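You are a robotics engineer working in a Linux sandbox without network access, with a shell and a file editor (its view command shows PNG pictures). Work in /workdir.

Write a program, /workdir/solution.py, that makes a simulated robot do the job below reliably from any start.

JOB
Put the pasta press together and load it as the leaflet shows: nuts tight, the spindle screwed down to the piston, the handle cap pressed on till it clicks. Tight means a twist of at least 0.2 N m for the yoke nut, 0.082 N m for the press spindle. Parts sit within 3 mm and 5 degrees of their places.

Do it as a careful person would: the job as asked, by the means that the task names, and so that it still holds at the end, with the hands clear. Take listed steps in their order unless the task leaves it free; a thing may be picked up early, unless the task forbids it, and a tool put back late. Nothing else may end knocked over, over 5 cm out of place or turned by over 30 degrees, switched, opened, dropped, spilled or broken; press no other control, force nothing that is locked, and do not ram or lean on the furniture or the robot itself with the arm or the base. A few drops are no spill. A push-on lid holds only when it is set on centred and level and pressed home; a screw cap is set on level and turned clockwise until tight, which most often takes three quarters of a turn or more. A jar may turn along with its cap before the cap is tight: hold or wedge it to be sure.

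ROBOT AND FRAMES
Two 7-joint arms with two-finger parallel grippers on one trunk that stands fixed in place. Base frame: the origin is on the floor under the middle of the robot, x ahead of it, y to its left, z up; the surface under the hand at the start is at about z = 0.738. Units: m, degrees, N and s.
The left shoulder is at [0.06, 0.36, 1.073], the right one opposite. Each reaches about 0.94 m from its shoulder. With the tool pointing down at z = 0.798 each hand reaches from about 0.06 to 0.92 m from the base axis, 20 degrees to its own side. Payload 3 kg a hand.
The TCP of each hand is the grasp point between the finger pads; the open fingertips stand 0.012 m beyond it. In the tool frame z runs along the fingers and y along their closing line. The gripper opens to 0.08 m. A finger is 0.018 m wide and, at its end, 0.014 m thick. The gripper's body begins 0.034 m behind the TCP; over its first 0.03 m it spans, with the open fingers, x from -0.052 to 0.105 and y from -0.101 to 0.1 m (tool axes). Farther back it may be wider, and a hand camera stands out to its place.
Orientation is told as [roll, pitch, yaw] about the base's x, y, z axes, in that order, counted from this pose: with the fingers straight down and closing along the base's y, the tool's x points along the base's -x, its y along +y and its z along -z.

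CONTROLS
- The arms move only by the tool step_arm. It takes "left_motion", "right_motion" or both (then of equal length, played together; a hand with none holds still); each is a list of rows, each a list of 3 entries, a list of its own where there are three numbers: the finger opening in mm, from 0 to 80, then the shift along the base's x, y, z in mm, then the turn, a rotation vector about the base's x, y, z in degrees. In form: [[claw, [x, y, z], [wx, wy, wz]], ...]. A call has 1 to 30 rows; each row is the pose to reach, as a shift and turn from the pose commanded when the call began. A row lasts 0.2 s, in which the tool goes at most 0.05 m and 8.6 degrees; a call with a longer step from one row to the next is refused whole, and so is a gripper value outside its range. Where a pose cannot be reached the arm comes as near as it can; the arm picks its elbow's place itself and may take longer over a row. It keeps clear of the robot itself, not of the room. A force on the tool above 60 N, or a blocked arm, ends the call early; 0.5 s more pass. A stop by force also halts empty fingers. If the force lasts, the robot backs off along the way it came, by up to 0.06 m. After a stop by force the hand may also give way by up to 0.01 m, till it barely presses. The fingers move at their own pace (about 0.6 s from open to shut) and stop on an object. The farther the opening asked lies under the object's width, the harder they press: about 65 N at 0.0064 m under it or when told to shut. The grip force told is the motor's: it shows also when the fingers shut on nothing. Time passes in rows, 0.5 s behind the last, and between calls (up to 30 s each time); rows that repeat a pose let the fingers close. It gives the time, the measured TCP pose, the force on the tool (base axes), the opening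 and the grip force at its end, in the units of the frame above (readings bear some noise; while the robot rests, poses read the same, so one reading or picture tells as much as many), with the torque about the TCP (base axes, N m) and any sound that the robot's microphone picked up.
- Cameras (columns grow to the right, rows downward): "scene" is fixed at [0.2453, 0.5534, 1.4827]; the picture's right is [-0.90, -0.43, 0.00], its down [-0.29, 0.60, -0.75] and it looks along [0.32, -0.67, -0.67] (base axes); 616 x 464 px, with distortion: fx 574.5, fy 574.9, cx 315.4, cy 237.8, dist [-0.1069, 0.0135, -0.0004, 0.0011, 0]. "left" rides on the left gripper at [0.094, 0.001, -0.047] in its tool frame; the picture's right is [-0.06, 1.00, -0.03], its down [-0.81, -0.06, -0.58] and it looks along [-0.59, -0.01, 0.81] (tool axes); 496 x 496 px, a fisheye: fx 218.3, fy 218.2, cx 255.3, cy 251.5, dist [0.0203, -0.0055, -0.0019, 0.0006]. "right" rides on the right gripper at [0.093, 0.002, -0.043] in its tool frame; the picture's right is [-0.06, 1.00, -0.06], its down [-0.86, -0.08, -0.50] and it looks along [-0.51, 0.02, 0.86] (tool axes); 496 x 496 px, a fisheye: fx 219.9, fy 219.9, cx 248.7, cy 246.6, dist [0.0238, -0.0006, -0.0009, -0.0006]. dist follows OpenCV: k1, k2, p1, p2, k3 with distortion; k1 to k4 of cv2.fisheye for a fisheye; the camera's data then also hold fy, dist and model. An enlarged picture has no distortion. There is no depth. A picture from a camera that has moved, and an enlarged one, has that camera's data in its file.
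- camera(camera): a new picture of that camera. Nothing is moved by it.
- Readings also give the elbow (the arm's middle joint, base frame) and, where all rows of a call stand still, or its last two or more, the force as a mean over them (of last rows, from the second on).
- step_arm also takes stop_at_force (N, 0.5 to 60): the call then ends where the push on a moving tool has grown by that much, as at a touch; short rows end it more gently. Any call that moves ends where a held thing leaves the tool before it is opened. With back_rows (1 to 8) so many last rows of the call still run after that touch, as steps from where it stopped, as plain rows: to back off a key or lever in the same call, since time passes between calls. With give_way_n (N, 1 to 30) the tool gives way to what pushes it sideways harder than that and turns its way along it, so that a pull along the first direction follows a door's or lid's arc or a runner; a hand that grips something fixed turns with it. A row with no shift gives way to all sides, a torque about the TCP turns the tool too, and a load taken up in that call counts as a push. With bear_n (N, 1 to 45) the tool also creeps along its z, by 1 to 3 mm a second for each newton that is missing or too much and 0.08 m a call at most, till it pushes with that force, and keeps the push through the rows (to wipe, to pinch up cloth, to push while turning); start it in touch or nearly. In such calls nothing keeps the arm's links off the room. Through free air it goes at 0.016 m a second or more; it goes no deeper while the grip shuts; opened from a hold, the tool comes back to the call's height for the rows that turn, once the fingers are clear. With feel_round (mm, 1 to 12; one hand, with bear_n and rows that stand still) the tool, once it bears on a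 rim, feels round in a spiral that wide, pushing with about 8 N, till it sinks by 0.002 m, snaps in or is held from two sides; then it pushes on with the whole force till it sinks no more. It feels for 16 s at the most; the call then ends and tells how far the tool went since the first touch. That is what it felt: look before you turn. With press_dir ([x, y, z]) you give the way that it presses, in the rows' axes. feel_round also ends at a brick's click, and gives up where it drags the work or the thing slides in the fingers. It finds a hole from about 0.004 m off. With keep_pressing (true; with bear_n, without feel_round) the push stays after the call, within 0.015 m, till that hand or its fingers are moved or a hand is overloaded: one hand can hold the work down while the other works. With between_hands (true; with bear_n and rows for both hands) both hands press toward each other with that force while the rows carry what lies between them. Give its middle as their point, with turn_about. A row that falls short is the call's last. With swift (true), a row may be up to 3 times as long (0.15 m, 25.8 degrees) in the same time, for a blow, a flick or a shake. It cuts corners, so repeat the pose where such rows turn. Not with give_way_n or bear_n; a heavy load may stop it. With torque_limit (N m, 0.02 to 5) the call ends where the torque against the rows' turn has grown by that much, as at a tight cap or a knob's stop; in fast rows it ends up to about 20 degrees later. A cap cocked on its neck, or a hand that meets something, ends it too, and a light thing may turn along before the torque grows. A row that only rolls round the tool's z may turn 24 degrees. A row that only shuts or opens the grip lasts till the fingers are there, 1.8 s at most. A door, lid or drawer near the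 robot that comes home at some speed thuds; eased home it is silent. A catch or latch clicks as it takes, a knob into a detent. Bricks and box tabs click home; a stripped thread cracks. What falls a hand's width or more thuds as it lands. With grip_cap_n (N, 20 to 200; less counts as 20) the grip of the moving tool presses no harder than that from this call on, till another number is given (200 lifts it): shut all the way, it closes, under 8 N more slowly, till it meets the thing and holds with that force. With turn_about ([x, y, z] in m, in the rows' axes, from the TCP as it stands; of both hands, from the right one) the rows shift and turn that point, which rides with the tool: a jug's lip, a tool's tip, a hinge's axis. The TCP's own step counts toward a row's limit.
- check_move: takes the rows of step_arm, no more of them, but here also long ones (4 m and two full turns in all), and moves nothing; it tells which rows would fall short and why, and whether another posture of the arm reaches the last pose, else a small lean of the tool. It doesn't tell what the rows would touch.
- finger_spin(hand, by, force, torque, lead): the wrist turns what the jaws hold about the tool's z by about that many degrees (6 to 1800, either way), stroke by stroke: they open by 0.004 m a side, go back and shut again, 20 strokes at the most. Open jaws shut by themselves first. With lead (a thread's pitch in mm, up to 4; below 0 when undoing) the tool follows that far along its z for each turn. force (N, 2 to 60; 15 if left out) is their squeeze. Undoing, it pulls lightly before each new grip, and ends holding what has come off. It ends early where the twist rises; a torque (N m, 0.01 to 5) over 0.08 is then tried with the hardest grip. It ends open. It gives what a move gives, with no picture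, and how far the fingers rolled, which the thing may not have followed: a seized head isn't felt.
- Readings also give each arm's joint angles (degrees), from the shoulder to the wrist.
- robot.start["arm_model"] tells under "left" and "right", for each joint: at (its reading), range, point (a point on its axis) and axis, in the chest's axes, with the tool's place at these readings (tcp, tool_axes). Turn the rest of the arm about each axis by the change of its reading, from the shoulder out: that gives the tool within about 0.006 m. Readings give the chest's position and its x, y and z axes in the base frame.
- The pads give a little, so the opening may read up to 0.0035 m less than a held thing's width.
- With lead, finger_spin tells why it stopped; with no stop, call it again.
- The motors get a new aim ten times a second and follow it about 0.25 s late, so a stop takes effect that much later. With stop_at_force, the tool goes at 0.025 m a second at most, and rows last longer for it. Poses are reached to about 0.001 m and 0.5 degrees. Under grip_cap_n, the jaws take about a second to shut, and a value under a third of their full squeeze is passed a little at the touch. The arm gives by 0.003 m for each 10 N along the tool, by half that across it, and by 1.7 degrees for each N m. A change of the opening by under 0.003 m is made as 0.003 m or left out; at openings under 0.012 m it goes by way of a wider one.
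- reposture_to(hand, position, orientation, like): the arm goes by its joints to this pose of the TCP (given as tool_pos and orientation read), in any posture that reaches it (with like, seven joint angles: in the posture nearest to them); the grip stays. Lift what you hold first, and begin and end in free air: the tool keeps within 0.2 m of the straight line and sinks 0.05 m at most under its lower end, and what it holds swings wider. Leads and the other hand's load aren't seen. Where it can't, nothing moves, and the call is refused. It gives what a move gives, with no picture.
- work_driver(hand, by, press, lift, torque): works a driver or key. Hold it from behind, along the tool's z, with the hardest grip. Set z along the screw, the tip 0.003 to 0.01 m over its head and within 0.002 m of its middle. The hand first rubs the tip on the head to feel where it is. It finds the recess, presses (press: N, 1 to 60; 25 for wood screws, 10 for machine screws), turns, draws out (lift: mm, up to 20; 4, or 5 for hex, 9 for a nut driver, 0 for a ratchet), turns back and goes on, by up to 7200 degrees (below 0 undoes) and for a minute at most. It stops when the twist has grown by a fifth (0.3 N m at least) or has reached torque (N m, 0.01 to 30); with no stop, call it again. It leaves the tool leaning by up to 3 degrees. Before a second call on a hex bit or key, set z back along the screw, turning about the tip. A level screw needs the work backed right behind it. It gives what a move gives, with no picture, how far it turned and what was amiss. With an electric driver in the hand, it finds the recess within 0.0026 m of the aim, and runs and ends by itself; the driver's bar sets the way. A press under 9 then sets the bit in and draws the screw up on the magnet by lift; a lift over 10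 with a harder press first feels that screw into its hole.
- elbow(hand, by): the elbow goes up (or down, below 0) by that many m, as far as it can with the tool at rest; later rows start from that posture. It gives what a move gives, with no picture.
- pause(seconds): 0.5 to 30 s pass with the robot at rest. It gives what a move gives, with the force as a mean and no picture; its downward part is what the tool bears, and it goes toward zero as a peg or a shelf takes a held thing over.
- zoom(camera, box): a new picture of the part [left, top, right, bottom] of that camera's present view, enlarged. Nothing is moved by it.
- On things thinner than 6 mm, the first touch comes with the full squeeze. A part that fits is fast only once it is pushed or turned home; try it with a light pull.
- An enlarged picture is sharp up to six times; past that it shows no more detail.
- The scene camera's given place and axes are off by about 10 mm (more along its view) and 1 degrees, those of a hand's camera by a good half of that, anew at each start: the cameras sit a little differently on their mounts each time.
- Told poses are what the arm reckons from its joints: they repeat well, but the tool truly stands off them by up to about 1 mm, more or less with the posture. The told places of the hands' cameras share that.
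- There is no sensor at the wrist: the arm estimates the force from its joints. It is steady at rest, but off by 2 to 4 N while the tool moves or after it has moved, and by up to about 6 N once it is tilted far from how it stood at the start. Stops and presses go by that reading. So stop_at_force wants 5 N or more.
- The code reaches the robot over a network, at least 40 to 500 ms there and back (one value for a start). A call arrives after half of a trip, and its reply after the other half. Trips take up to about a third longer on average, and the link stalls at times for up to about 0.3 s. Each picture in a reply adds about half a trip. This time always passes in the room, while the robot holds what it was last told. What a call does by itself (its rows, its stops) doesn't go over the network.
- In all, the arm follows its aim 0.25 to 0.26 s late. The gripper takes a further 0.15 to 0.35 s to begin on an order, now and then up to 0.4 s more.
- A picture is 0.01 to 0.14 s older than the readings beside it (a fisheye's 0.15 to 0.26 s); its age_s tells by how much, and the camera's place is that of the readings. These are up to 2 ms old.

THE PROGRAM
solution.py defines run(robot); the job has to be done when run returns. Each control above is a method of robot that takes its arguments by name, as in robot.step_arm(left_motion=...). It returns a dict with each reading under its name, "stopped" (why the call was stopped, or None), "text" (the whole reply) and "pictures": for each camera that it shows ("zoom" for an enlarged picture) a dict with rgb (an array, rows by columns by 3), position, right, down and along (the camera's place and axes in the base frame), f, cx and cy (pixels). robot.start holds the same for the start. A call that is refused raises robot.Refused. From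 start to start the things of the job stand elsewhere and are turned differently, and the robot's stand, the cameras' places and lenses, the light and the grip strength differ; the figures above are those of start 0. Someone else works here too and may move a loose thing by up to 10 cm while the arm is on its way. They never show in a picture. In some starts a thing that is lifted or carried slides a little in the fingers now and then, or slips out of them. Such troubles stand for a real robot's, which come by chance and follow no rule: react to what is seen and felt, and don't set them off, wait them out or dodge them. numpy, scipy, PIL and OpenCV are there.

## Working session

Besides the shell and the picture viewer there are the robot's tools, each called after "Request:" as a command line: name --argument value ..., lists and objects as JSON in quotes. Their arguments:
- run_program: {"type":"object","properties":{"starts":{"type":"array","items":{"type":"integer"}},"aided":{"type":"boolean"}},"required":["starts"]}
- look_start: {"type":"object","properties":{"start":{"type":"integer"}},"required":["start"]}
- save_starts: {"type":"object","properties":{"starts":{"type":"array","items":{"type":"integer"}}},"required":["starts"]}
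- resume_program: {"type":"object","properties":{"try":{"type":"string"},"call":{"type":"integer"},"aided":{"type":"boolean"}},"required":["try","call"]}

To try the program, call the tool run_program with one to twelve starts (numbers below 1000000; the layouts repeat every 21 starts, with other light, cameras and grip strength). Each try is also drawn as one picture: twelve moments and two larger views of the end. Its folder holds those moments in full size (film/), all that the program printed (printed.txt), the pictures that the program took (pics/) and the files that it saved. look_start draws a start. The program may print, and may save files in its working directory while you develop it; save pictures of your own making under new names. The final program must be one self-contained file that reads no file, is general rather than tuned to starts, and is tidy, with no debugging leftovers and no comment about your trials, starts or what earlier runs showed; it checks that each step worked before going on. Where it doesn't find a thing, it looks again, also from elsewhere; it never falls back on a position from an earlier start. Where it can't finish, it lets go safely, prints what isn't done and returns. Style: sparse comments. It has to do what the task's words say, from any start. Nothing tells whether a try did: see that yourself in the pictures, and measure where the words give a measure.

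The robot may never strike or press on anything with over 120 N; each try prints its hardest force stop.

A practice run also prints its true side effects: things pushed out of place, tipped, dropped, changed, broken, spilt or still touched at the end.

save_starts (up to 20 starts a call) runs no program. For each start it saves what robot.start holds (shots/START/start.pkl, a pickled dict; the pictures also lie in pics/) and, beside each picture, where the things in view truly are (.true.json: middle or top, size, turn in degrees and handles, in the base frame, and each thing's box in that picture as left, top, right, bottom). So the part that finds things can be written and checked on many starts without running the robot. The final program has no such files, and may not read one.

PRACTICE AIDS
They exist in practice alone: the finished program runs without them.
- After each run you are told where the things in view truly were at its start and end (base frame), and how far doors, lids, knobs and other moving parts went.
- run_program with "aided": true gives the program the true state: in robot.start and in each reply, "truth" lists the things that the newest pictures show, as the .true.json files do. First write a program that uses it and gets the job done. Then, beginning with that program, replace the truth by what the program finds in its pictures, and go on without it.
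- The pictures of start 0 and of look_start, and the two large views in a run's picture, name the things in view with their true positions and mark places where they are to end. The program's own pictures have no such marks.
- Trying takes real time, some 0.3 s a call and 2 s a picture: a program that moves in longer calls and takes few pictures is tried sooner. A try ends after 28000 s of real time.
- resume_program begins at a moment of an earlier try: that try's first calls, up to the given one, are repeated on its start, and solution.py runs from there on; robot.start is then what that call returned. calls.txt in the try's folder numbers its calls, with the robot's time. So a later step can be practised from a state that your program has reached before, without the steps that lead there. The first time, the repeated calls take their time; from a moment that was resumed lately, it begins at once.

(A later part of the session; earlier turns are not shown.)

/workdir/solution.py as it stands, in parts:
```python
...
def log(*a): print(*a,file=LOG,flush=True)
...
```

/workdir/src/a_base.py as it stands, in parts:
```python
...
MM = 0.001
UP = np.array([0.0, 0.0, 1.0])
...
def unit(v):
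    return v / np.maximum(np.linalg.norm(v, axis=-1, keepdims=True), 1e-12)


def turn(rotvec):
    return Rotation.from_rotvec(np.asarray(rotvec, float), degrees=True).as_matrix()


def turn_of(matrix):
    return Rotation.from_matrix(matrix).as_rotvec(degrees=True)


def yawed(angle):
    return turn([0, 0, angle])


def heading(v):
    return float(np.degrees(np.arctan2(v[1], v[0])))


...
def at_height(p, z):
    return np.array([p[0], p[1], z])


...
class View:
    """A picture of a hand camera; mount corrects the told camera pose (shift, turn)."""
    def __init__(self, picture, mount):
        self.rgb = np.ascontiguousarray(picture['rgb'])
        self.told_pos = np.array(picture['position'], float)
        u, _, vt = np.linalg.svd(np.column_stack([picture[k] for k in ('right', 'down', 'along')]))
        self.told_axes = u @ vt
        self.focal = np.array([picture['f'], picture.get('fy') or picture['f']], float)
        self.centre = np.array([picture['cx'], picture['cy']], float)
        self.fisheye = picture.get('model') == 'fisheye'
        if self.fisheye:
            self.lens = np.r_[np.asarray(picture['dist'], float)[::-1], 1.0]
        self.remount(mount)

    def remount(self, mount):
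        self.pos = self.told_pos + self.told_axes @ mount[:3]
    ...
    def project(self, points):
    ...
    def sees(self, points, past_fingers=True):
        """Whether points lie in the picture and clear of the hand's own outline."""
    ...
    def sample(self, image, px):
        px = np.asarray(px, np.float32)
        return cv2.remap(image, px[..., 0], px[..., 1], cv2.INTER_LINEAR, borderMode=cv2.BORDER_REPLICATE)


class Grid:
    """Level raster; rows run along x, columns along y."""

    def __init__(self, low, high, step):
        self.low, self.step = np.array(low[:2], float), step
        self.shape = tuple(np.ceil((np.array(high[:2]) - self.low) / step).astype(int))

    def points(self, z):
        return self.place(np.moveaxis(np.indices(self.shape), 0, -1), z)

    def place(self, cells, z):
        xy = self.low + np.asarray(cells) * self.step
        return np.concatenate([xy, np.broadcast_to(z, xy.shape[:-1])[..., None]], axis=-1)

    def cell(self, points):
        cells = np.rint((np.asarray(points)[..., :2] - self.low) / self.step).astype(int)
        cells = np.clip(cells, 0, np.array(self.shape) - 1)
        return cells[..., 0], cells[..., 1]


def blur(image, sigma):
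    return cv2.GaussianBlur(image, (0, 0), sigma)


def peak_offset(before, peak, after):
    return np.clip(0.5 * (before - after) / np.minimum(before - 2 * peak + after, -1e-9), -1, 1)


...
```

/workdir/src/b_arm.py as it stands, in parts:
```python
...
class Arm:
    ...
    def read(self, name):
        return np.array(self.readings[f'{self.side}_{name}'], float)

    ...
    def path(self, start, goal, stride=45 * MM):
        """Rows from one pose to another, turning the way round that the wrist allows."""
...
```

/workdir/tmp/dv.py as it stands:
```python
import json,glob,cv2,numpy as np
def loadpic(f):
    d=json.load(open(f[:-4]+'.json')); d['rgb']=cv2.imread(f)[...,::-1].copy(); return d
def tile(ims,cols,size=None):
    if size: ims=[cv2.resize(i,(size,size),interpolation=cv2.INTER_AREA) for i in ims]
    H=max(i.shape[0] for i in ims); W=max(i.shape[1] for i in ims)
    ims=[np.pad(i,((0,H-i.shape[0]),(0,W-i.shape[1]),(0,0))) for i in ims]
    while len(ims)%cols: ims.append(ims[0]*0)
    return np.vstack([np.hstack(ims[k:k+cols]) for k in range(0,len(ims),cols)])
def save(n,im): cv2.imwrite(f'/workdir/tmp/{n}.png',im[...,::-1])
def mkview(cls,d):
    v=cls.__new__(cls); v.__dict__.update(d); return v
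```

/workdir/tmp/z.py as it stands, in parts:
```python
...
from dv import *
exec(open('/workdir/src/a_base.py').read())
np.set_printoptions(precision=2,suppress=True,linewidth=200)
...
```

View /workdir/tmp/a.png

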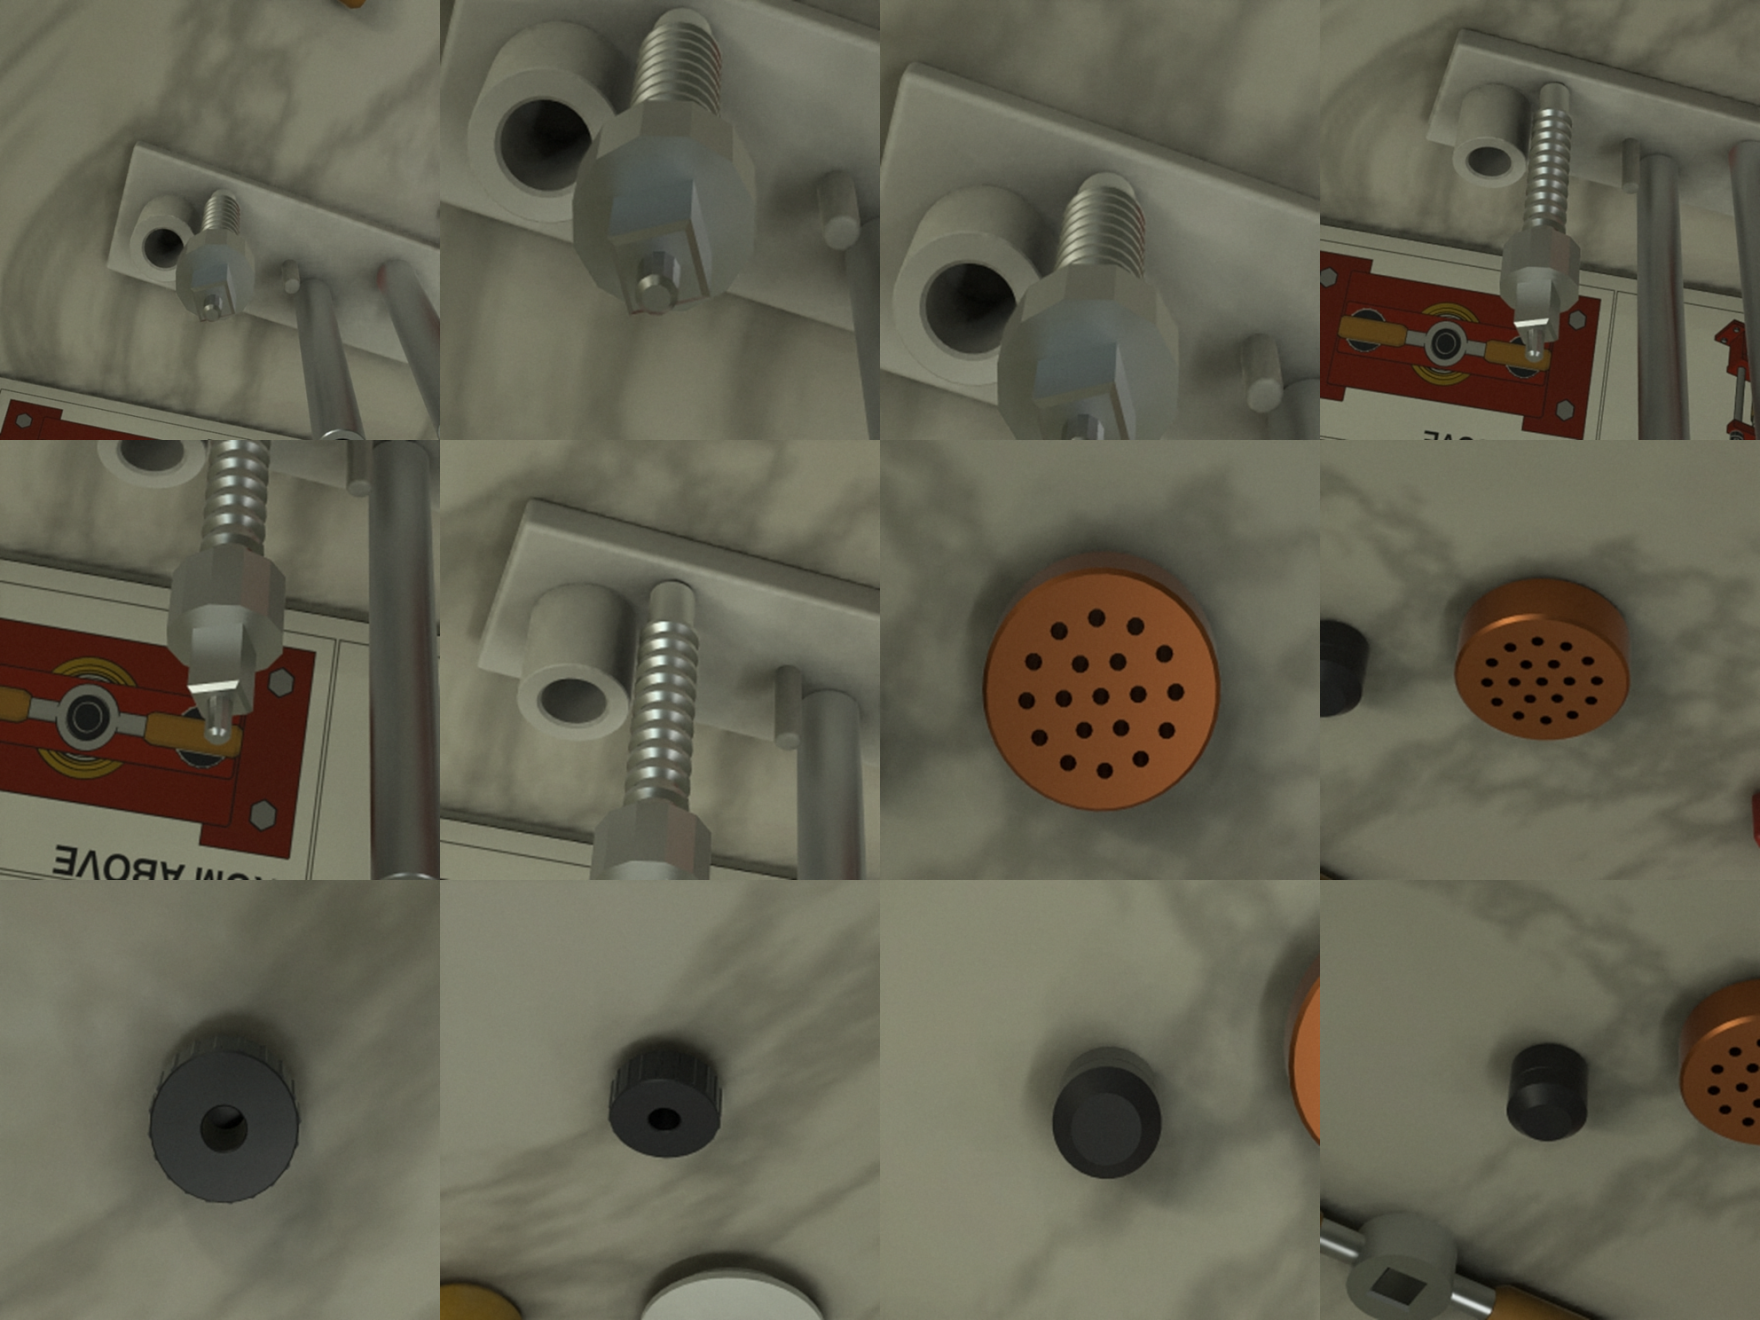

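View /workdir/tmp/b.png

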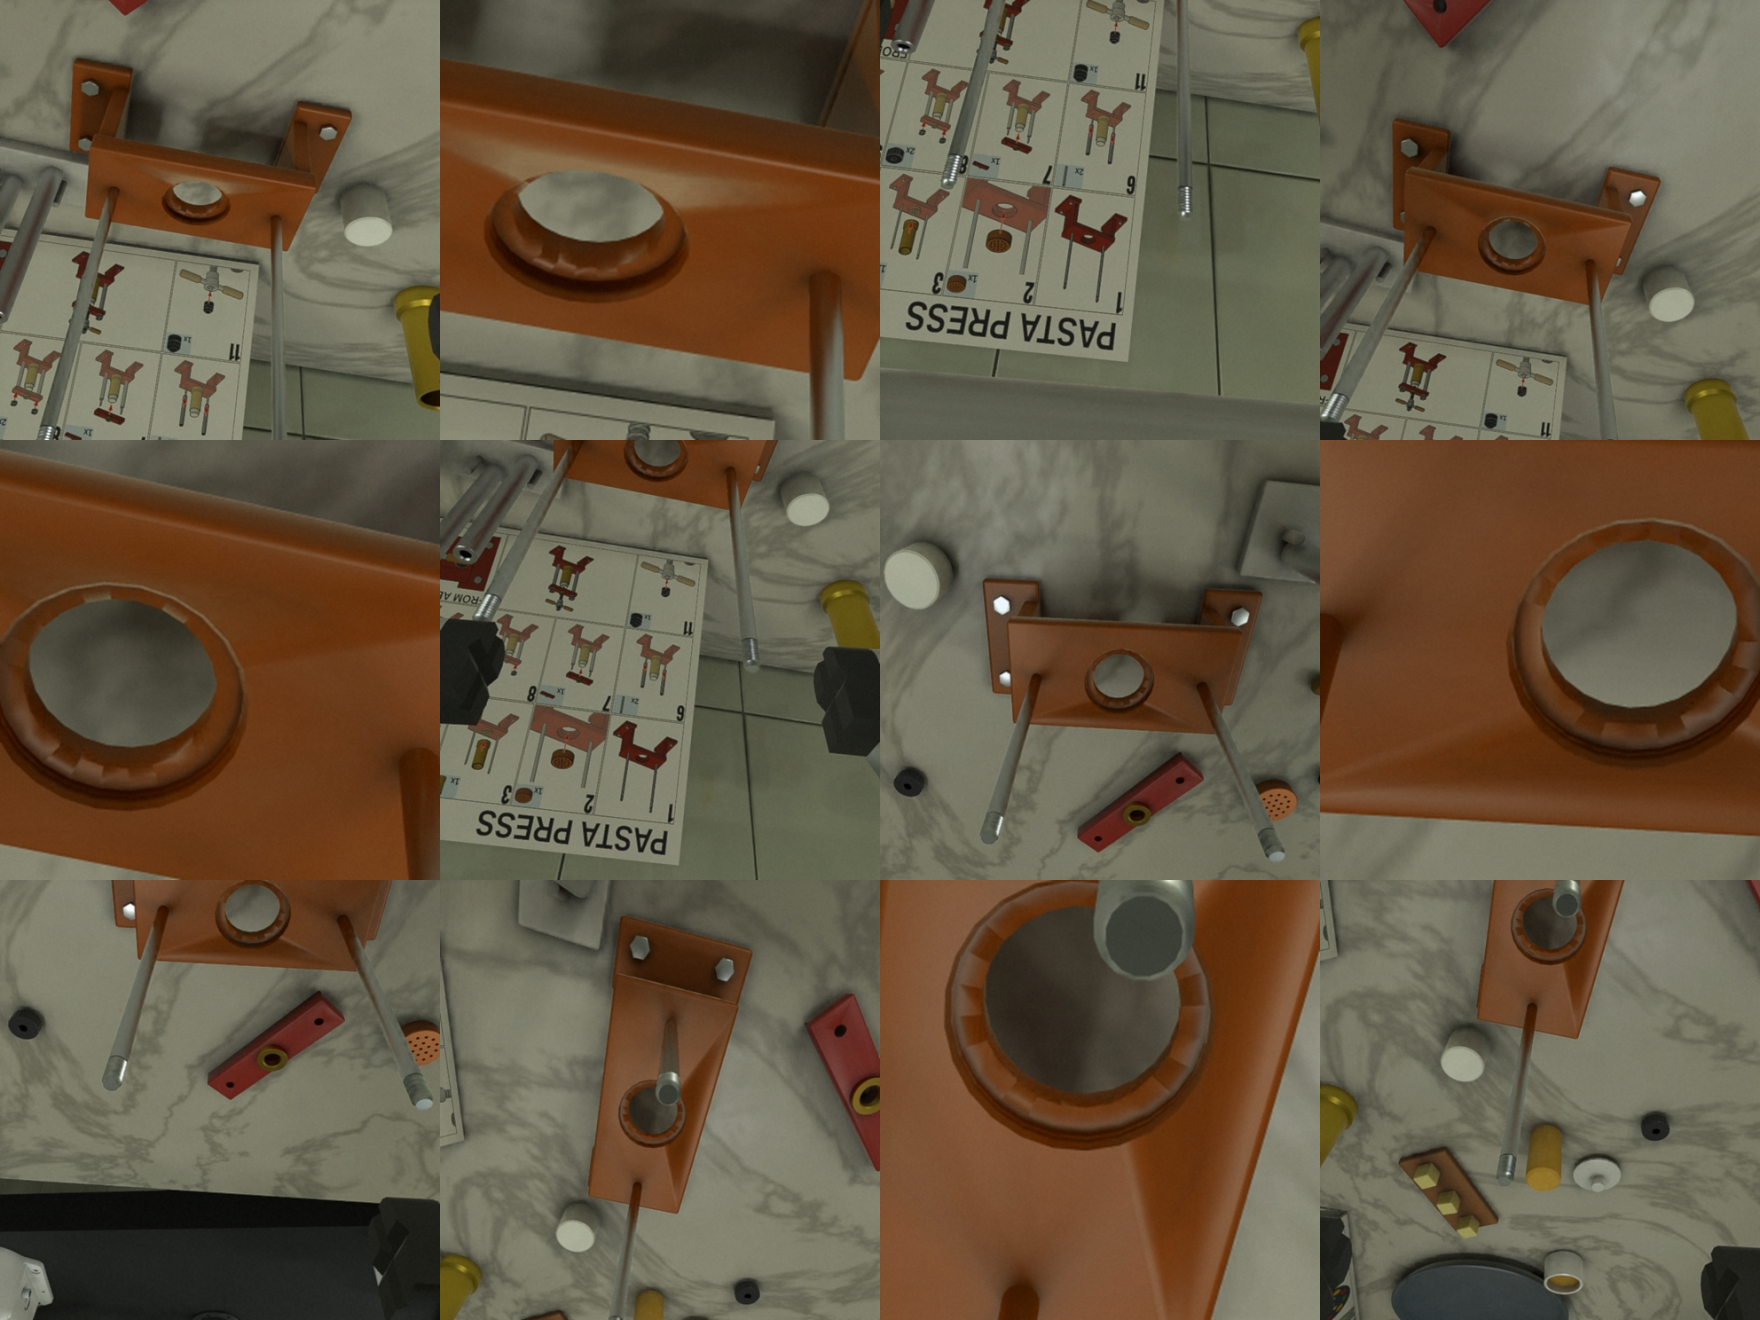

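```bash
cd /workdir && cat > tmp/geo.py <<'E'
import sys,pickle; sys.path.insert(0,'/workdir/tmp')
from dv import *
exec(open('/workdir/src/a_base.py').read())
G=pickle.load(open('/workdir/runs/006_start1/geo.pkl','rb'))
V={k:[mkview(View,d) for d in x] for k,x in G['views'].items()}; T=G['T']; Z=G['z']
def rect(v,o,ex,ey,xr,yr,ppm,tick=5,gain=1.5):
    xs=np.arange(xr[0],xr[1],1/ppm); ys=np.arange(yr[1],yr[0],-1/ppm)
    P=o+(xs[None,:,None]*ex+ys[:,None,None]*ey)*MM
    im=np.clip(v.sample(v.rgb,v.project(P))*gain,0,255).astype(np.uint8)
    ov=im.copy()
    for x in range(int(np.ceil(xr[0]/tick))*tick,xr[1],tick):
        u=int(round((x-xr[0])*ppm)); cv2.line(ov,(u,0),(u,im.shape[0]),(0,255,255) if x%(2*tick)==0 else (0,120,255),1)
    for y in range(int(np.ceil(yr[0]/tick))*tick,yr[1],tick):
        u=int(round((yr[1]-y)*ppm)); cv2.line(ov,(0,u),(im.shape[1],u),(0,255,255) if y%(2*tick)==0 else (0,120,255),1)
    im=cv2.addWeighted(im,0.8,ov,0.2,0)
    for x in range(int(np.ceil(xr[0]/tick/2))*tick*2,xr[1],2*tick): cv2.putText(im,str(x),(int((x-xr[0])*ppm)-6,10),0,0.35,(255,255,0))
    for y in range(int(np.ceil(yr[0]/tick/2))*tick*2,yr[1],2*tick): cv2.putText(im,str(y),(0,int((yr[1]-y)*ppm)+4),0,0.35,(255,255,0))
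    return im
def side(v,c,xr,yr,ppm,**k):
    d=unit(at_height(c-v.pos,0)); return rect(v,c,np.cross(d,UP),UP,xr,yr,ppm,**k)
def top(v,c,yaw,xr,yr,ppm,**k): return rect(v,c,yawed(yaw)[:,0],yawed(yaw)[:,1],xr,yr,ppm,**k)
def ray(v,u,w): return v.axes@np.array([(u-v.centre[0])/v.focal[0],(w-v.centre[1])/v.focal[1],1])
def tri(obs):
    A=np.zeros((3,3));b=np.zeros(3)
    for v,u,w in obs:
        d=unit(ray(v,u*496/440,w*496/440)); M=np.eye(3)-np.outer(d,d); A+=M;b+=M@v.pos
    return np.linalg.solve(A,b)
C=lambda n,h=0: at_height(T[n]['centre'],Z+h*MM)
if __name__=='__main__':
    S=V['stand']
    print(Z)
    print('tipL',tri([(S[5],752-440,668-440),(S[6],989-880,838-440),(S[8],112,1082-880)]))
    print('tipR',tri([(S[6],1276-880,855-440),(S[8],424,1103-880),(S[9],668-440,1096-880),(S[2],947-880,186)]))
    print('seat',tri([(S[1],586-440,235),(S[4],110,697-440),(S[7],1648-1320,642-440),(S[10],1079-880,1015-880)]))
    ims=[side(V['press spindle'][4],C('press spindle',11),(-20,20),(55,125),8),side(V['press spindle'][5],C('press spindle',11),(-20,20),(-5,65),8),
      side(V['handle cap'][1],C('handle cap'),(-20,20),(-20,50),8),side(V['press barrel'][1],C('press barrel'),(-40,40),(-20,120),4),side(V['roll of stiff dough'][1],C('roll of stiff dough'),(-32,32),(-20,92),5)]
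    i2=[top(V['press spindle'][1],C('press spindle',11+105),-160,(-20,20),(-20,20),8),top(V['press pillar'][1],C('press pillar',138),0,(-16,16),(-16,16),10),top(V['yoke nut'][0],C('yoke nut',15.5),0,(-20,20),(-20,20),8),top(V['press handle'][1],C('press handle',15.4),67,(-20,20),(-20,20),8),side(V['press piston'][1],C('press piston'),(-32,32),(-12,52),5)]
    i3=[top(V['press yoke'][0],C('press yoke',17),-50,(-80,80),(-25,25),5),top(V['press handle'][0],C('press handle',7.7),67,(-80,80),(-25,25),5)]
    save('a',np.vstack([tile(ims,5),tile(i2,5),tile(i3,2)]))
E
python3 tmp/geo.py
```

```text
0.7382715037573458
tipL [ 0.68861335 -0.06217542  0.97262332]
tipR [ 0.67112113 -0.1758314   0.97317923]
seat [ 0.67982476 -0.11924204  0.81531446]
```

View /workdir/tmp/a.png

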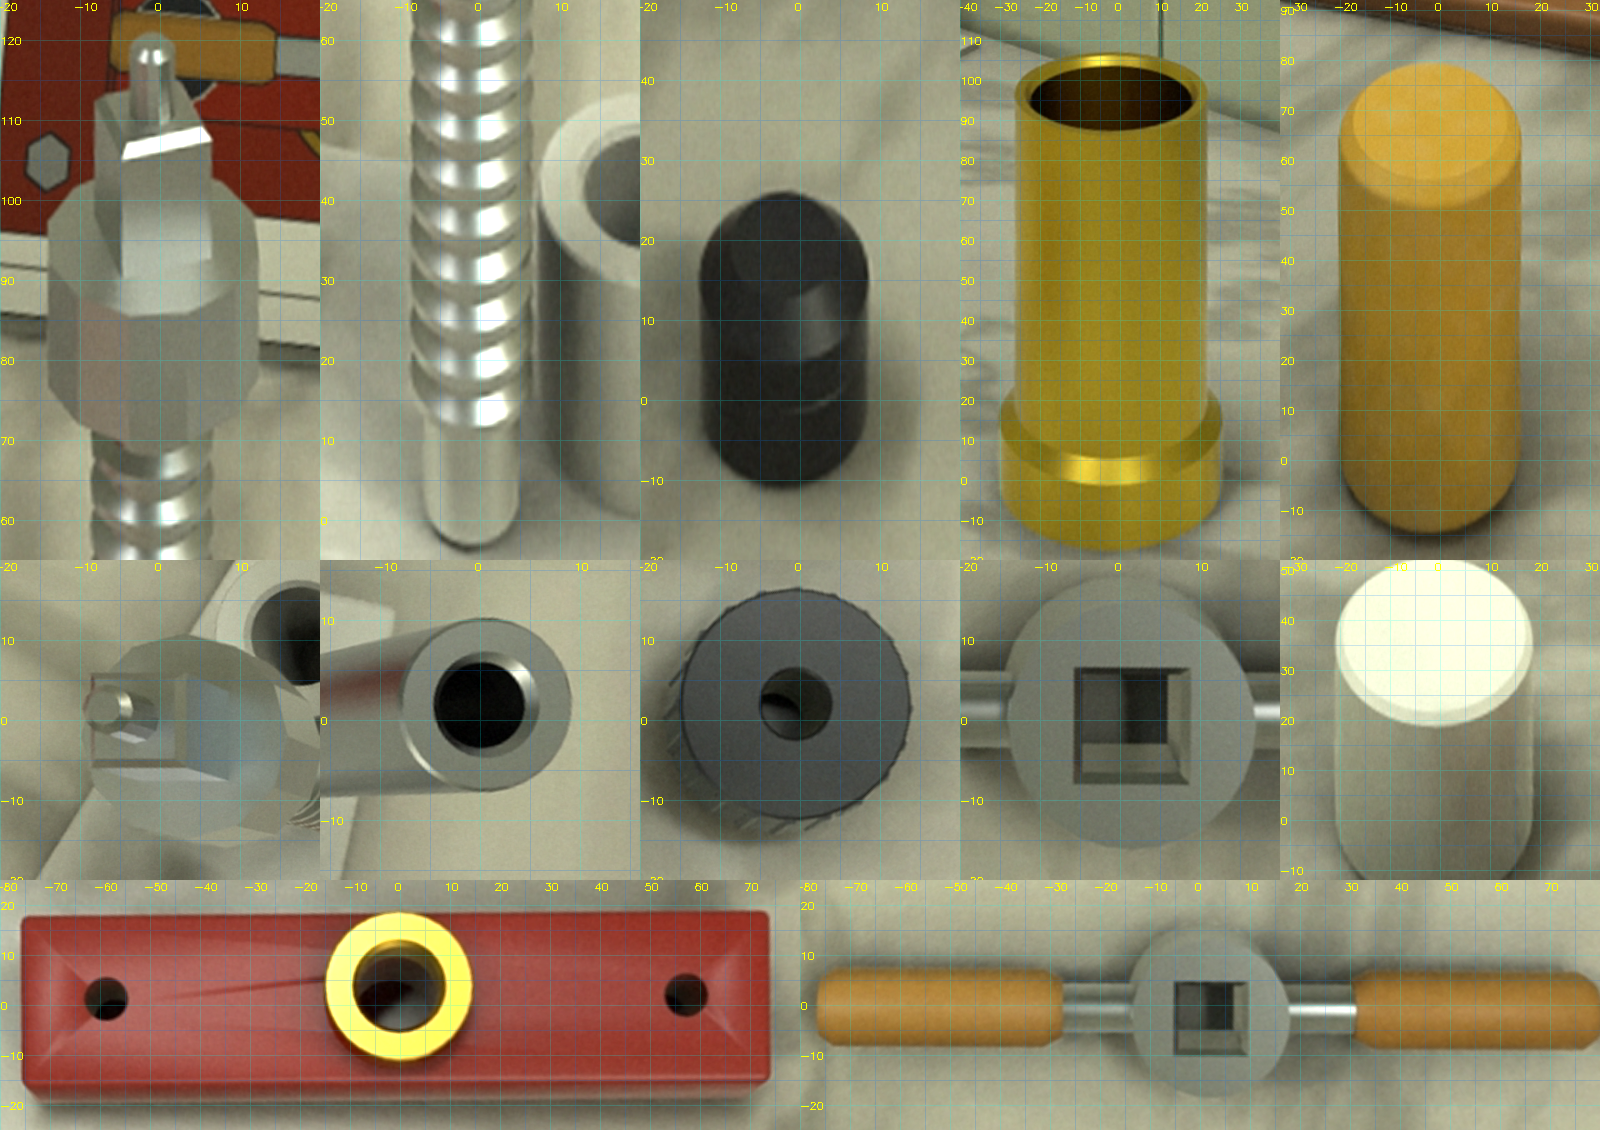

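```bash
cd /workdir && ls runs/006_start1/pics | grep png | head -14 | tr '\n' ' '; cat > tmp/z.py <<'E'
import sys; sys.path.insert(0,'/workdir/tmp')
from dv import *
exec(open('/workdir/src/a_base.py').read())
np.set_printoptions(precision=2,suppress=True,linewidth=200)
fs=sorted(glob.glob('/workdir/runs/006_start1/pics/*.png'))
for i in [i for i,f in enumerate(fs) if 'zoom' in f][:2]:
    F=View(loadpic(fs[i-1]),np.zeros(6)); Z=View(loadpic(fs[i]),np.zeros(6))
    print(turn_of(F.axes.T@Z.axes),(F.pos-Z.pos)*1000,F.focal,F.centre,Z.focal,Z.centre)
    v,u=np.indices((496,496)); d=np.dstack([(u-Z.centre[0])/Z.focal[0],(v-Z.centre[1])/Z.focal[1],np.ones_like(u)])
    P=d@Z.axes.T*0.25+Z.pos
    a=F.sample(F.rgb,F.project(P)).mean(2).astype(np.float32); b=Z.rgb.mean(2).astype(np.float32)
    k=Z.focal[0]/218
    a=blur(a,k)-blur(a,4*k); b=blur(b,k)-blur(b,4*k)
    for i in range(20,400,120):
        o=[]
        for j in range(20,400,120):
            s=cv2.matchTemplate(a[i-8:i+98,j-8:j+98],b[i:i+90,j:j+90],cv2.TM_CCOEFF_NORMED)
            _,be,_,(x,y)=cv2.minMaxLoc(s)
            if be>.7 and 0<x<16 and 0<y<16: o.append(f"({(x-8+peak_offset(*s[y,x-1:x+2]))/k:.2f},{(y-8+peak_offset(*s[y-1:y+2,x]))/k:.2f})")
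            else: o.append('-')
        print(o)
E
python3 tmp/z.py
```

```text
000_left.png 000_right.png 000_scene.png 011_right.png 020_right.png 030_right.png 031_zoom.png 041_right.png 050_right.png 060_right.png 061_zoom.png 071_right.png 080_right.png 090_right.png [0. 0. 0.] [0. 0. 0.] [227. 227.] [251.5 256.6] [281.1 281.1] [238.3 424.7]
['(-0.46,-0.46)', '(-0.57,-0.37)', '(0.04,-0.19)', '(-0.59,-0.08)']
['(-0.59,-0.47)', '(-0.55,-0.67)', '(-0.40,-0.35)', '(-0.43,-0.58)']
['(-0.30,0.03)', '(-0.26,-0.08)', '(-0.12,0.02)', '(-0.43,-0.18)']
['(-0.61,-0.33)', '(-0.47,-0.22)', '(-0.53,-0.14)', '(-0.25,-0.32)']
[0. 0. 0.] [0. 0. 0.] [227. 227.] [251.5 256.6] [281.1 281.1] [238.3 424.7]
['(-0.90,-0.33)', '(-0.54,-1.14)', '(-0.29,-0.40)', '-']
['(-0.17,-0.31)', '(-0.63,-0.20)', '(-0.51,-0.53)', '(-0.25,-0.99)']
['(-0.34,-0.06)', '(-0.64,-0.53)', '(-0.39,-0.22)', '(-0.57,-0.30)']
['(-0.32,-0.14)', '(-0.29,-0.28)', '(-0.46,-0.30)', '(0.03,-0.62)']
```

```bash
cd /workdir && cat > tmp/z2.py <<'E'
from geo import *
for n,i,j in (('stand',3,4),('stand',6,7),('stand',9,10),('stand',0,1),('press yoke',0,1),('press handle',0,1),('press spindle',0,1),('stand',11,10),('stand',9,11),('stand',6,8)):
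    F,Z=V[n][i],V[n][j]
    v,u=np.indices((496,496)); d=np.dstack([(u-Z.centre[0])/Z.focal[0],(v-Z.centre[1])/Z.focal[1],np.ones_like(u)])
    P=d@F.axes.T*0.25+F.pos
    a=F.sample(F.rgb,F.project(P)).mean(2).astype(np.float32); b=Z.rgb.mean(2).astype(np.float32)
    k=Z.focal[0]/F.focal[0]
    a=blur(a,k)-blur(a,4*k); b=blur(b,k)-blur(b,4*k)
    px=F.project(P); m=np.all((px>20)&(px<475),axis=2).astype(np.uint8)
    c,W=cv2.findTransformECC(b,a,np.eye(2,3,dtype=np.float32),cv2.MOTION_TRANSLATION,(3,50,1e-6),m,1)
    print(n,round(k,2),round(c,3),(W[:,2]/k).round(2),'expected if -0.5:',round(-0.5+0.5/k,2),((F.pos-Z.pos)*1000).round(2))
E
cd tmp && python3 z2.py
```

```text
stand 3.85 0.973 [-0.29 -0.32] expected if -0.5: -0.37 [0. 0. 0.]
stand 3.86 0.975 [-0.14 -0.26] expected if -0.5: -0.37 [0. 0. 0.]
stand 4.0 0.962 [-0.36  0.19] expected if -0.5: -0.38 [0. 0. 0.]
stand 2.98 0.976 [-0.26 -0.23] expected if -0.5: -0.33 [0.1 0.  0. ]
press yoke 2.22 0.991 [-0.38 -0.47] expected if -0.5: -0.27 [ 0. -0.  0.]
press handle 2.19 0.975 [-0.32 -0.33] expected if -0.5: -0.27 [-0.  0.  0.]
press spindle 2.31 0.966 [-0.42 -0.28] expected if -0.5: -0.28 [-0.  0.  0.]
stand 3.56 0.963 [-0.32  0.21] expected if -0.5: -0.36 [0. 0. 0.]
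stand 1.12 0.976 [-0.07 -0.03] expected if -0.5: -0.05 [0. 0. 0.]
stand 1.09 0.98 [-0.02 -0.01] expected if -0.5: -0.04 [-0.  0.  0.]
```

```bash
cd /workdir
python3 - <<'E'
s=open('src/a_base.py').read()
s=s.replace("self.centre = np.array([picture['cx'], picture['cy']], float)","self.centre = np.array([picture['cx'], picture['cy']], float) - 0.5")
s=s.replace("""        self.remount(mount)

    def remount""","""        self.slopes = {}
        self.remount(mount)

    def remount""")
s=s.replace("""

class Grid:""","""
    def gradient(self, sigma):
        \"\"\"Colour contrast across columns and across rows, as steps of log brightness.\"\"\"
        if sigma not in self.slopes:
            image = blur(np.log(self.rgb.astype(np.float32) + 20), sigma)
            gain = 2.5 * np.hypot(sigma, 0.9) / 8
            self.slopes = {sigma: [cv2.Sobel(image, cv2.CV_32F, dx, 1 - dx, scale=gain) for dx in (1, 0)]}
        return self.slopes[sigma]


class Grid:""")
open('src/a_base.py','w').write(s)
E
cat > src/c_shapes.py <<'E'


# ---------------------------------------------------------------- shapes (mm, before scaling)

def ring(radius, z, x=0):
    """Edge samples as rows of point and tangent."""
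    a = np.linspace(0, 2 * np.pi, int(np.clip(3 * radius, 12, 56)), endpoint=False)
    return np.column_stack([x + radius * np.cos(a), radius * np.sin(a), 0 * a + z, -np.sin(a), np.cos(a), 0 * a])


def line(start, end, step=4):
    start, end = np.array(start, float), np.array(end, float)
    count = max(5, int(np.linalg.norm(end - start) / step))
    points = start + (np.arange(count)[:, None] + 0.5) / count * (end - start)
    return np.column_stack([points, np.tile(unit(end - start), (count, 1))])


def frame(length, width, z, x=0, step=4):
    corners = [(x + a * length / 2, b * width / 2, z) for a, b in ((1, 1), (-1, 1), (-1, -1), (1, -1))]
    return np.vstack([line(corners[k - 1], corners[k], step) for k in range(4)])


def uprights(width, low, high):
    return np.vstack([line((a, b, low), (a, b, high), 2) for a in (-width / 2, width / 2) for b in (-width / 2, width / 2)])


class Solid:
    """A box, or a cylinder along one of the axes."""

    def __init__(self, low, high, axis=None):
        self.middle, self.half = np.add(high, low) / 2, np.subtract(high, low) / 2
        self.axis = axis
        self.across = [k for k in range(3) if k != axis]

    def blocks(self, eye, points):
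        origin, ray = eye - self.middle, points - eye + 1e-9
        half = self.half - 0.3
        ends = np.stack([(-half - origin) / ray, (half - origin) / ray])
        enter, leave = ends.min(axis=0).max(axis=-1), ends.max(axis=0).min(axis=-1)
        if self.axis is not None:
            o, d = origin[self.across], ray[..., self.across]
            square = (d * d).sum(axis=-1)
            nearest = -(d @ o) / square
            inside = nearest ** 2 - (o @ o - half[self.across[0]] ** 2) / square
            spread = np.sign(inside) * np.sqrt(np.abs(inside))
            enter, leave = np.maximum(enter, nearest - spread), np.minimum(leave, nearest + spread)
        return np.maximum(enter, 0) < np.minimum(leave, 1)

    def flanks(self, eye):
        """The two lines along which a cylinder's side meets the background."""
        if self.axis is None:
            return []
        along, radius = np.eye(3)[self.axis], self.half[self.across[0]]
        toward = (eye - self.middle) * (1 - along)
        cosine = radius / max(np.linalg.norm(toward), 1e-9)
        if cosine > 0.6:
            return []
        toward, extent = unit(toward), along * self.half
        feet = [self.middle + radius * (cosine * toward + side * np.sqrt(1 - cosine ** 2) * np.cross(along, toward))
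                for side in (1, -1)]
        return [line(p - extent, p + extent, 3) for p in feet]

    def roof(self, step):
        """Points that cover the solid's outside."""
        spans = [np.linspace(-1, 1, int(np.ceil(2 * h / step)) + 1) for h in self.half]
        p = np.stack(np.meshgrid(*spans), axis=-1).reshape(-1, 3)
        p = p[np.abs(p).max(axis=1) == 1]
        if self.axis is not None:
            p[:, self.across] /= np.maximum(np.linalg.norm(p[:, self.across], axis=1, keepdims=True), 1)
        return self.middle + p * self.half


def drum(radius, low, high, x=0):
    return Solid((x - radius, -radius, low), (x + radius, radius, high), 2)


def bar(radius, start, end, z):
    return Solid((start, -radius, z - radius), (end, radius, z + radius), 0)


def block(length, width, low, high, x=0):
    return Solid((x - length / 2, -width / 2, low), (x + length / 2, width / 2, high))


class Shape:
    def __init__(self, solids, edges):
        self.solids, self.edges = solids, np.vstack(edges)
        self.skin = np.vstack([s.roof(5) for s in solids])
        self.height = self.skin[:, 2].max()
        self.radius = np.linalg.norm(self.skin[:, :2], axis=1).max()


ROD_X, DECK, ROD_TOP = 60, 80, 244
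SHAPES = {
    'stand': Shape([block(160, 80, 68, DECK), block(12, 72, 6, 68, -74), block(12, 72, 6, 68, 74),
                    block(46, 100, 0, 6, -95), block(46, 100, 0, 6, 95),
                    drum(4, DECK, ROD_TOP - 2, -ROD_X), drum(4, DECK, ROD_TOP - 2, ROD_X)],
                   [frame(159, 79, DECK - 0.5), ring(25.5, DECK), frame(45, 99, 5.5, -95, 6), frame(45, 99, 5.5, 95, 6),
                    ring(3, ROD_TOP, -ROD_X), ring(3, ROD_TOP, ROD_X)]),
    'die': Shape([drum(24, 0, 15), drum(23, 15, 16)], [ring(23, 16), ring(24, 15), ring(24, 0.5)]),
    'barrel': Shape([drum(29, 0, 16), drum(25, 20, 100)], [ring(25, 100), ring(21, 99), ring(29, 16), ring(29, 0)]),
    'dough': Shape([drum(19, 3, 67), drum(16, 67, 70)], [ring(19, 67), ring(16, 70), ring(19, 3)]),
    'piston': Shape([drum(20.5, 1.5, 36.5), drum(19, 36.5, 38)], [ring(20.5, 36.5), ring(20.5, 1.5)]),
    'pillar': Shape([drum(9, 0, 132)], [ring(9, 132), ring(5.5, 132), ring(9, 0)]),
    'yoke': Shape([block(155, 35, 0, 16), drum(15, 16, 26)],
                  [frame(155, 35, 15.5), frame(155, 35, 0.5), ring(15, 26), ring(9.5, 26),
                   ring(4.5, 16, -ROD_X), ring(4.5, 16, ROD_X)]),
    'nut': Shape([drum(15, 0, 16)], [ring(15, 16), ring(4.7, 16), ring(15, 0)]),
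    'spindle': Shape([drum(6, 0, 16), drum(7.7, 16, 80), drum(13.8, 80, 98), block(12, 12, 98, 113), drum(3, 114, 123)],
                     [ring(13.8, 98), ring(13.8, 80), ring(6, 0.5), ring(2.2, 123),
                      frame(12, 12, 113, step=2), frame(12, 12, 98, step=2), uprights(12, 98, 113)]),
    'handle': Shape([drum(16, 0, 16), bar(5, -30, -16, 8), bar(5, 16, 30, 8), bar(8, -79, -31, 8), bar(8, 31, 79, 8)],
                    [ring(16, 16), ring(16, 0), frame(15, 15, 16, step=2)]),
    'cap': Shape([drum(11, 0, 15), drum(7, 19, 20)], [ring(11, 15), ring(11, 0), ring(7, 20)]),
}


class Thing:
    """A shape somewhere in the room; pos is the middle of its foot."""

    def __init__(self, kind, scale, pos, axes=None):
        self.kind, self.shape, self.scale = kind, SHAPES[kind], scale
        self.pos, self.axes = np.array(pos, float), np.eye(3) if axes is None else axes
        self.score = 0.0

    def moved(self, pos, axes=None):
        return Thing(self.kind, self.scale, pos, self.axes if axes is None else axes)

    def world(self, points):
        return self.pos + (np.asarray(points) * self.scale) @ self.axes.T

    def local(self, points):
        return (points - self.pos) @ self.axes / self.scale

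    @property
    def yaw(self):
        return heading(self.axes[:, 0])

    @property
    def middle(self):
        return self.world([0, 0, self.shape.height / 2])

    @property
    def reach(self):
        return np.hypot(self.shape.radius, self.shape.height / 2) * self.scale

    def hides(self, eye, points):
        eye, points = self.local(eye), self.local(points)
        return np.any([s.blocks(eye, points) for s in self.shape.solids], axis=0)

    def outline(self, view, others=()):
        """Points and tangents of the edges that the view should show."""
        eye = self.local(view.pos)
        edges = np.vstack([self.shape.edges] + [f for s in self.shape.solids if s.half[s.axis or 0] > 2
                                                for f in s.flanks(eye)])
        points, tangents = self.world(edges[:, :3]), edges[:, 3:] @ self.axes.T
        shown = view.sees(points, past_fingers=False)
        for thing in (self, *others):
            shown &= ~thing.hides(view.pos, points)
        return points[shown], tangents[shown]


# ---------------------------------------------------------------- fitting shapes to edges

def shift(direction, spread=30.0):
    """A way in which a fit may move a thing: shift, turn and growth per mm, and the expected mm."""
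    return np.r_[np.asarray(direction) * MM, 0, 0, 0, 0, spread]


def swing(axis, lever, spread=30.0):
    return np.r_[0, 0, 0, np.asarray(axis) / lever, 0, spread]


SLIDE = [shift([1, 0, 0]), shift([0, 1, 0])]
GROW = np.r_[0, 0, 0, 0, 0, 0, 1 / 150, 30.0]


def edge_evidence(thing, view, ways, pivot, reach, others):
    """Per outline point: how each way moves it across its edge, and the edges found beside it (mm)."""
    points, tangents = thing.outline(view, others)
    if len(points) < 6:
        return None
    sight = unit(points - view.pos)
    across = np.cross(tangents, sight)
    weight, across = np.linalg.norm(across, axis=1), unit(across)
    px = view.project(points)
    per_mm = view.project(points + across * MM) - px
    along = unit(view.project(points + tangents * MM) - px)
    pixel = 1 / np.median(np.linalg.norm(per_mm, axis=1))
    offsets = np.linspace(-1, 1, 49) * (1.5 * reach + 2 * pixel)
    spacing = offsets[1] - offsets[0]
    sigma = round(2 * np.clip(max(0.2, spacing) / pixel, 0.9, 3)) / 2
    spots = px[:, None] + per_mm[:, None] * offsets[:, None]
    gx, gy = (view.sample(g, spots) for g in view.gradient(sigma))
    ax, ay = along[:, 0, None, None], along[:, 1, None, None]
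    step, skew = (np.linalg.norm(g, axis=2) / np.sqrt(3) for g in (gx * ay - gy * ax, gx * ax + gy * ay))
    before, here, after = step[:, :-2], step[:, 1:-1], step[:, 2:]
    strength = np.maximum(here - skew[:, 1:-1] - 0.01, 0) / (here + 0.06) * ((here >= before) & (here > after))
    found = offsets[1:-1] + spacing * peak_offset(before, here, after)
    lever = points - pivot
    rates = across @ ways[:, :3].T + np.cross(lever, across) @ ways[:, 3:6].T + np.outer((lever * across).sum(axis=1), ways[:, 6])
    best = np.argsort(-strength, axis=1)[:, :5]
    return (rates / MM, np.take_along_axis(found, best, 1), np.take_along_axis(strength, best, 1),
            weight, np.full(len(points), max(0.25, 0.6 * pixel)))


def fit(thing, views, ways, reach, others=(), pivot=None):
    """The thing moved onto the edges within reach (mm) of it; its score is the share of outline found."""
    ways = np.array(ways)
    total = np.zeros(len(ways))
    stiffness = 4 / ways[:, 7] ** 2
    thing = thing.moved(thing.pos)
    for search, span in enumerate([r for r in (reach, reach / 3, reach / 9) if r > 1.2] + [1.0]):
        centre = thing.pos if pivot is None else pivot
        evidence = [e for v in views if (e := edge_evidence(thing, v, ways, centre, span, others))]
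        if not evidence:
            return thing
        rates, found, strength, weight, sharpness = (np.concatenate(e) for e in zip(*evidence))

        def support(x, width):
            return strength * np.exp(-0.5 * ((found - (rates @ x)[:, None]) / np.maximum(width, sharpness)[:, None]) ** 2)

        x = np.zeros(len(ways))
        if search == 0:
            wide = ways[:, 7] > span / 3
            ticks = np.linspace(-span, span, (9, 9, 9, 7, 5, 3, 3)[wide.sum()])
            x = np.array(max(itertools.product(*(ticks if w else [0.0] for w in wide)),
                             key=lambda t: weight @ support(np.array(t), (ticks[1] - ticks[0]) / 2).max(axis=1)))
        for width in span * np.geomspace(0.3, 0.12, 8):
            pull = support(x, width)
            share = pull.sum(axis=1) + 1e-9
            trust = weight * share / (share + 0.1) * (0.25 / sharpness) ** 2
            x = np.linalg.solve((rates.T * trust) @ rates + np.diag(stiffness),
                                (rates.T * trust) @ ((pull * found).sum(axis=1) / share) - stiffness * total)
        total += x
        change = x @ ways
        spin = turn(np.degrees(change[3:6]))
        thing = Thing(thing.kind, thing.scale * (1 + change[6]),
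                      centre + change[:3] + spin @ (thing.pos - centre), spin @ thing.axes)
    thing.score = float(weight @ support(x, 0.4).max(axis=1) / (weight.sum() + 5))
    return thing
E
cat >> tmp/dv.py <<'E'
def draw(view,things,others=(),gain=1.3):
    im=np.clip(view.rgb*gain,0,255).astype(np.uint8).copy()
    for t in things:
        for u,v in view.project(t.outline(view,[o for o in others if o is not t])[0]):
            cv2.circle(im,(int(u*16),int(v*16)),16,(0,255,255),-1,cv2.LINE_AA,4)
    return im
E
cat > tmp/f1.py <<'E'
from geo import *
import time
exec(open('/workdir/src/c_shapes.py').read())
np.set_printoptions(precision=2,suppress=True)
for x in V.values():
    for v in x: v.slopes={}; v.centre=v.centre-0.5
s=0.9615*MM; ims=[]; rng=np.random.default_rng(0)
for n in V:
    k=n.split()[-1]
    if k=='stand': t=Thing(k,s,[0.68,-0.119,Z],yawed(81)); ways=SLIDE+[swing(UP,80),GROW]
    else:
        t=Thing(k,s,C(n,11.5 if k in('pillar','spindle') else 0),yawed(T[n]['yaw'])); ways=SLIDE+([swing(UP,70)] if k in('yoke','handle') else [])
    t0=time.time(); R=[fit(t.moved(t.pos+np.r_[rng.uniform(-4,4,2),0]*MM),V[n],ways,7) for _ in range(3)]; dt=(time.time()-t0)/3
    r=R[0]; r3=fit(r,V[n],ways+[shift(UP)]+([GROW] if k!='stand' else []),1)
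    print(k,[((q.pos-t.pos)[:2]*1000) for q in R],round(r.score,2),round(r.yaw,1),'| free',(r3.pos-r.pos)*1000,round(r3.scale*1000,3),round(r3.score,2),'| single',*[(fit(r,[v],ways[:3],2).pos-r.pos)[:2]*1000 for v in V[n][:4]],round(dt,2))
    ims+=[draw(V[n][j],[r]) for j in ({'stand':(0,6,9,10),'yoke':(2,),'handle':(2,),'pillar':(2,),'spindle':(4,)}.get(k,(1,)))]
save('a',tile(ims,5,380))
E
cd tmp && python3 f1.py
```

```text
die [array([1.29, 2.01]), array([1.29, 2.01]), array([1.29, 2.01])] 0.61 -131.0 | free [-0.24 -0.05  0.49] 0.963 0.64 | single [-0.11 -0.16] [0.17 0.25] 0.04
barrel [array([0.54, 2.98]), array([0.54, 2.98]), array([0.54, 2.98])] 0.55 -143.0 | free [ 0.07  0.02 -0.14] 0.964 0.57 | single [ 0.09 -0.12] [-0.14  0.13] 0.03
dough [array([-0.41,  2.27]), array([-0.41,  2.28]), array([-0.41,  2.27])] 0.51 -152.0 | free [-0.32 -0.25  0.66] 0.96 0.53 | single [-0.02 -0.24] [0.11 0.37] 0.03
piston [array([0.53, 1.74]), array([0.53, 1.74]), array([0.53, 1.74])] 0.59 110.0 | free [-0.49 -0.26  0.92] 0.964 0.68 | single [-0.15 -0.2 ] [0.37 0.35] 0.02
pillar [array([0.64, 2.05]), array([0.63, 2.05]), array([0.64, 2.05])] 0.49 84.0 | free [-0.58 -0.1   1.36] 0.957 0.51 | single [-0.19 -0.33] [-0.2  -0.39] [0.71 0.32] [0.63 0.26] 0.05
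yoke [array([1.12, 2.47]), array([1.11, 2.48]), array([1.11, 2.47])] 0.5 -49.5 | free [-0.34 -0.21  1.11] 0.97 0.54 | single [ 0.1  -0.31] [-0.01 -0.21] [0.36 0.6 ] [-0.24 -0.15] 0.07
handle [array([1.35, 1.27]), array([1.35, 1.27]), array([1.35, 1.27])] 0.55 66.7 | free [-0.07  0.    0.13] 0.961 0.55 | single [-0.04 -0.11] [-0.06 -0.07] [0.13 0.19] [0.06 0.13] 0.08
nut [array([-0.45,  2.26]), array([-0.45,  2.27]), array([-0.46,  2.26])] 0.53 -110.0 | free [-0.25 -0.27  1.07] 0.941 0.55 | single [-0.16 -0.1 ] [0.23 0.23] 0.02
spindle [array([0.91, 1.08]), array([0.91, 1.08]), array([0.91, 1.08])] 0.39 -160.0 | free [-0.32 -0.    0.27] 0.964 0.4 | single [-0.08 -0.11] [-0.09 -0.12] [-0.22 -0.22] [0.63 0.22] 0.09
cap [array([0.43, 1.85]), array([0.43, 1.85]), array([0.43, 1.85])] 0.53 -177.0 | free [-0.22  0.02  0.5 ] 0.963 0.54 | single [-0.04 -0.27] [0.23 0.39] 0.02
stand [array([-0.74,  0.76]), array([-0.74,  0.76]), array([-0.75,  0.76])] 0.34 83.9 | free [ 0.03 -0.04  1.44] 0.958 0.35 | single [-1.15  1.17] [2.76 0.61] [0.25 0.4 ] [0.72 0.77] 0.21
```

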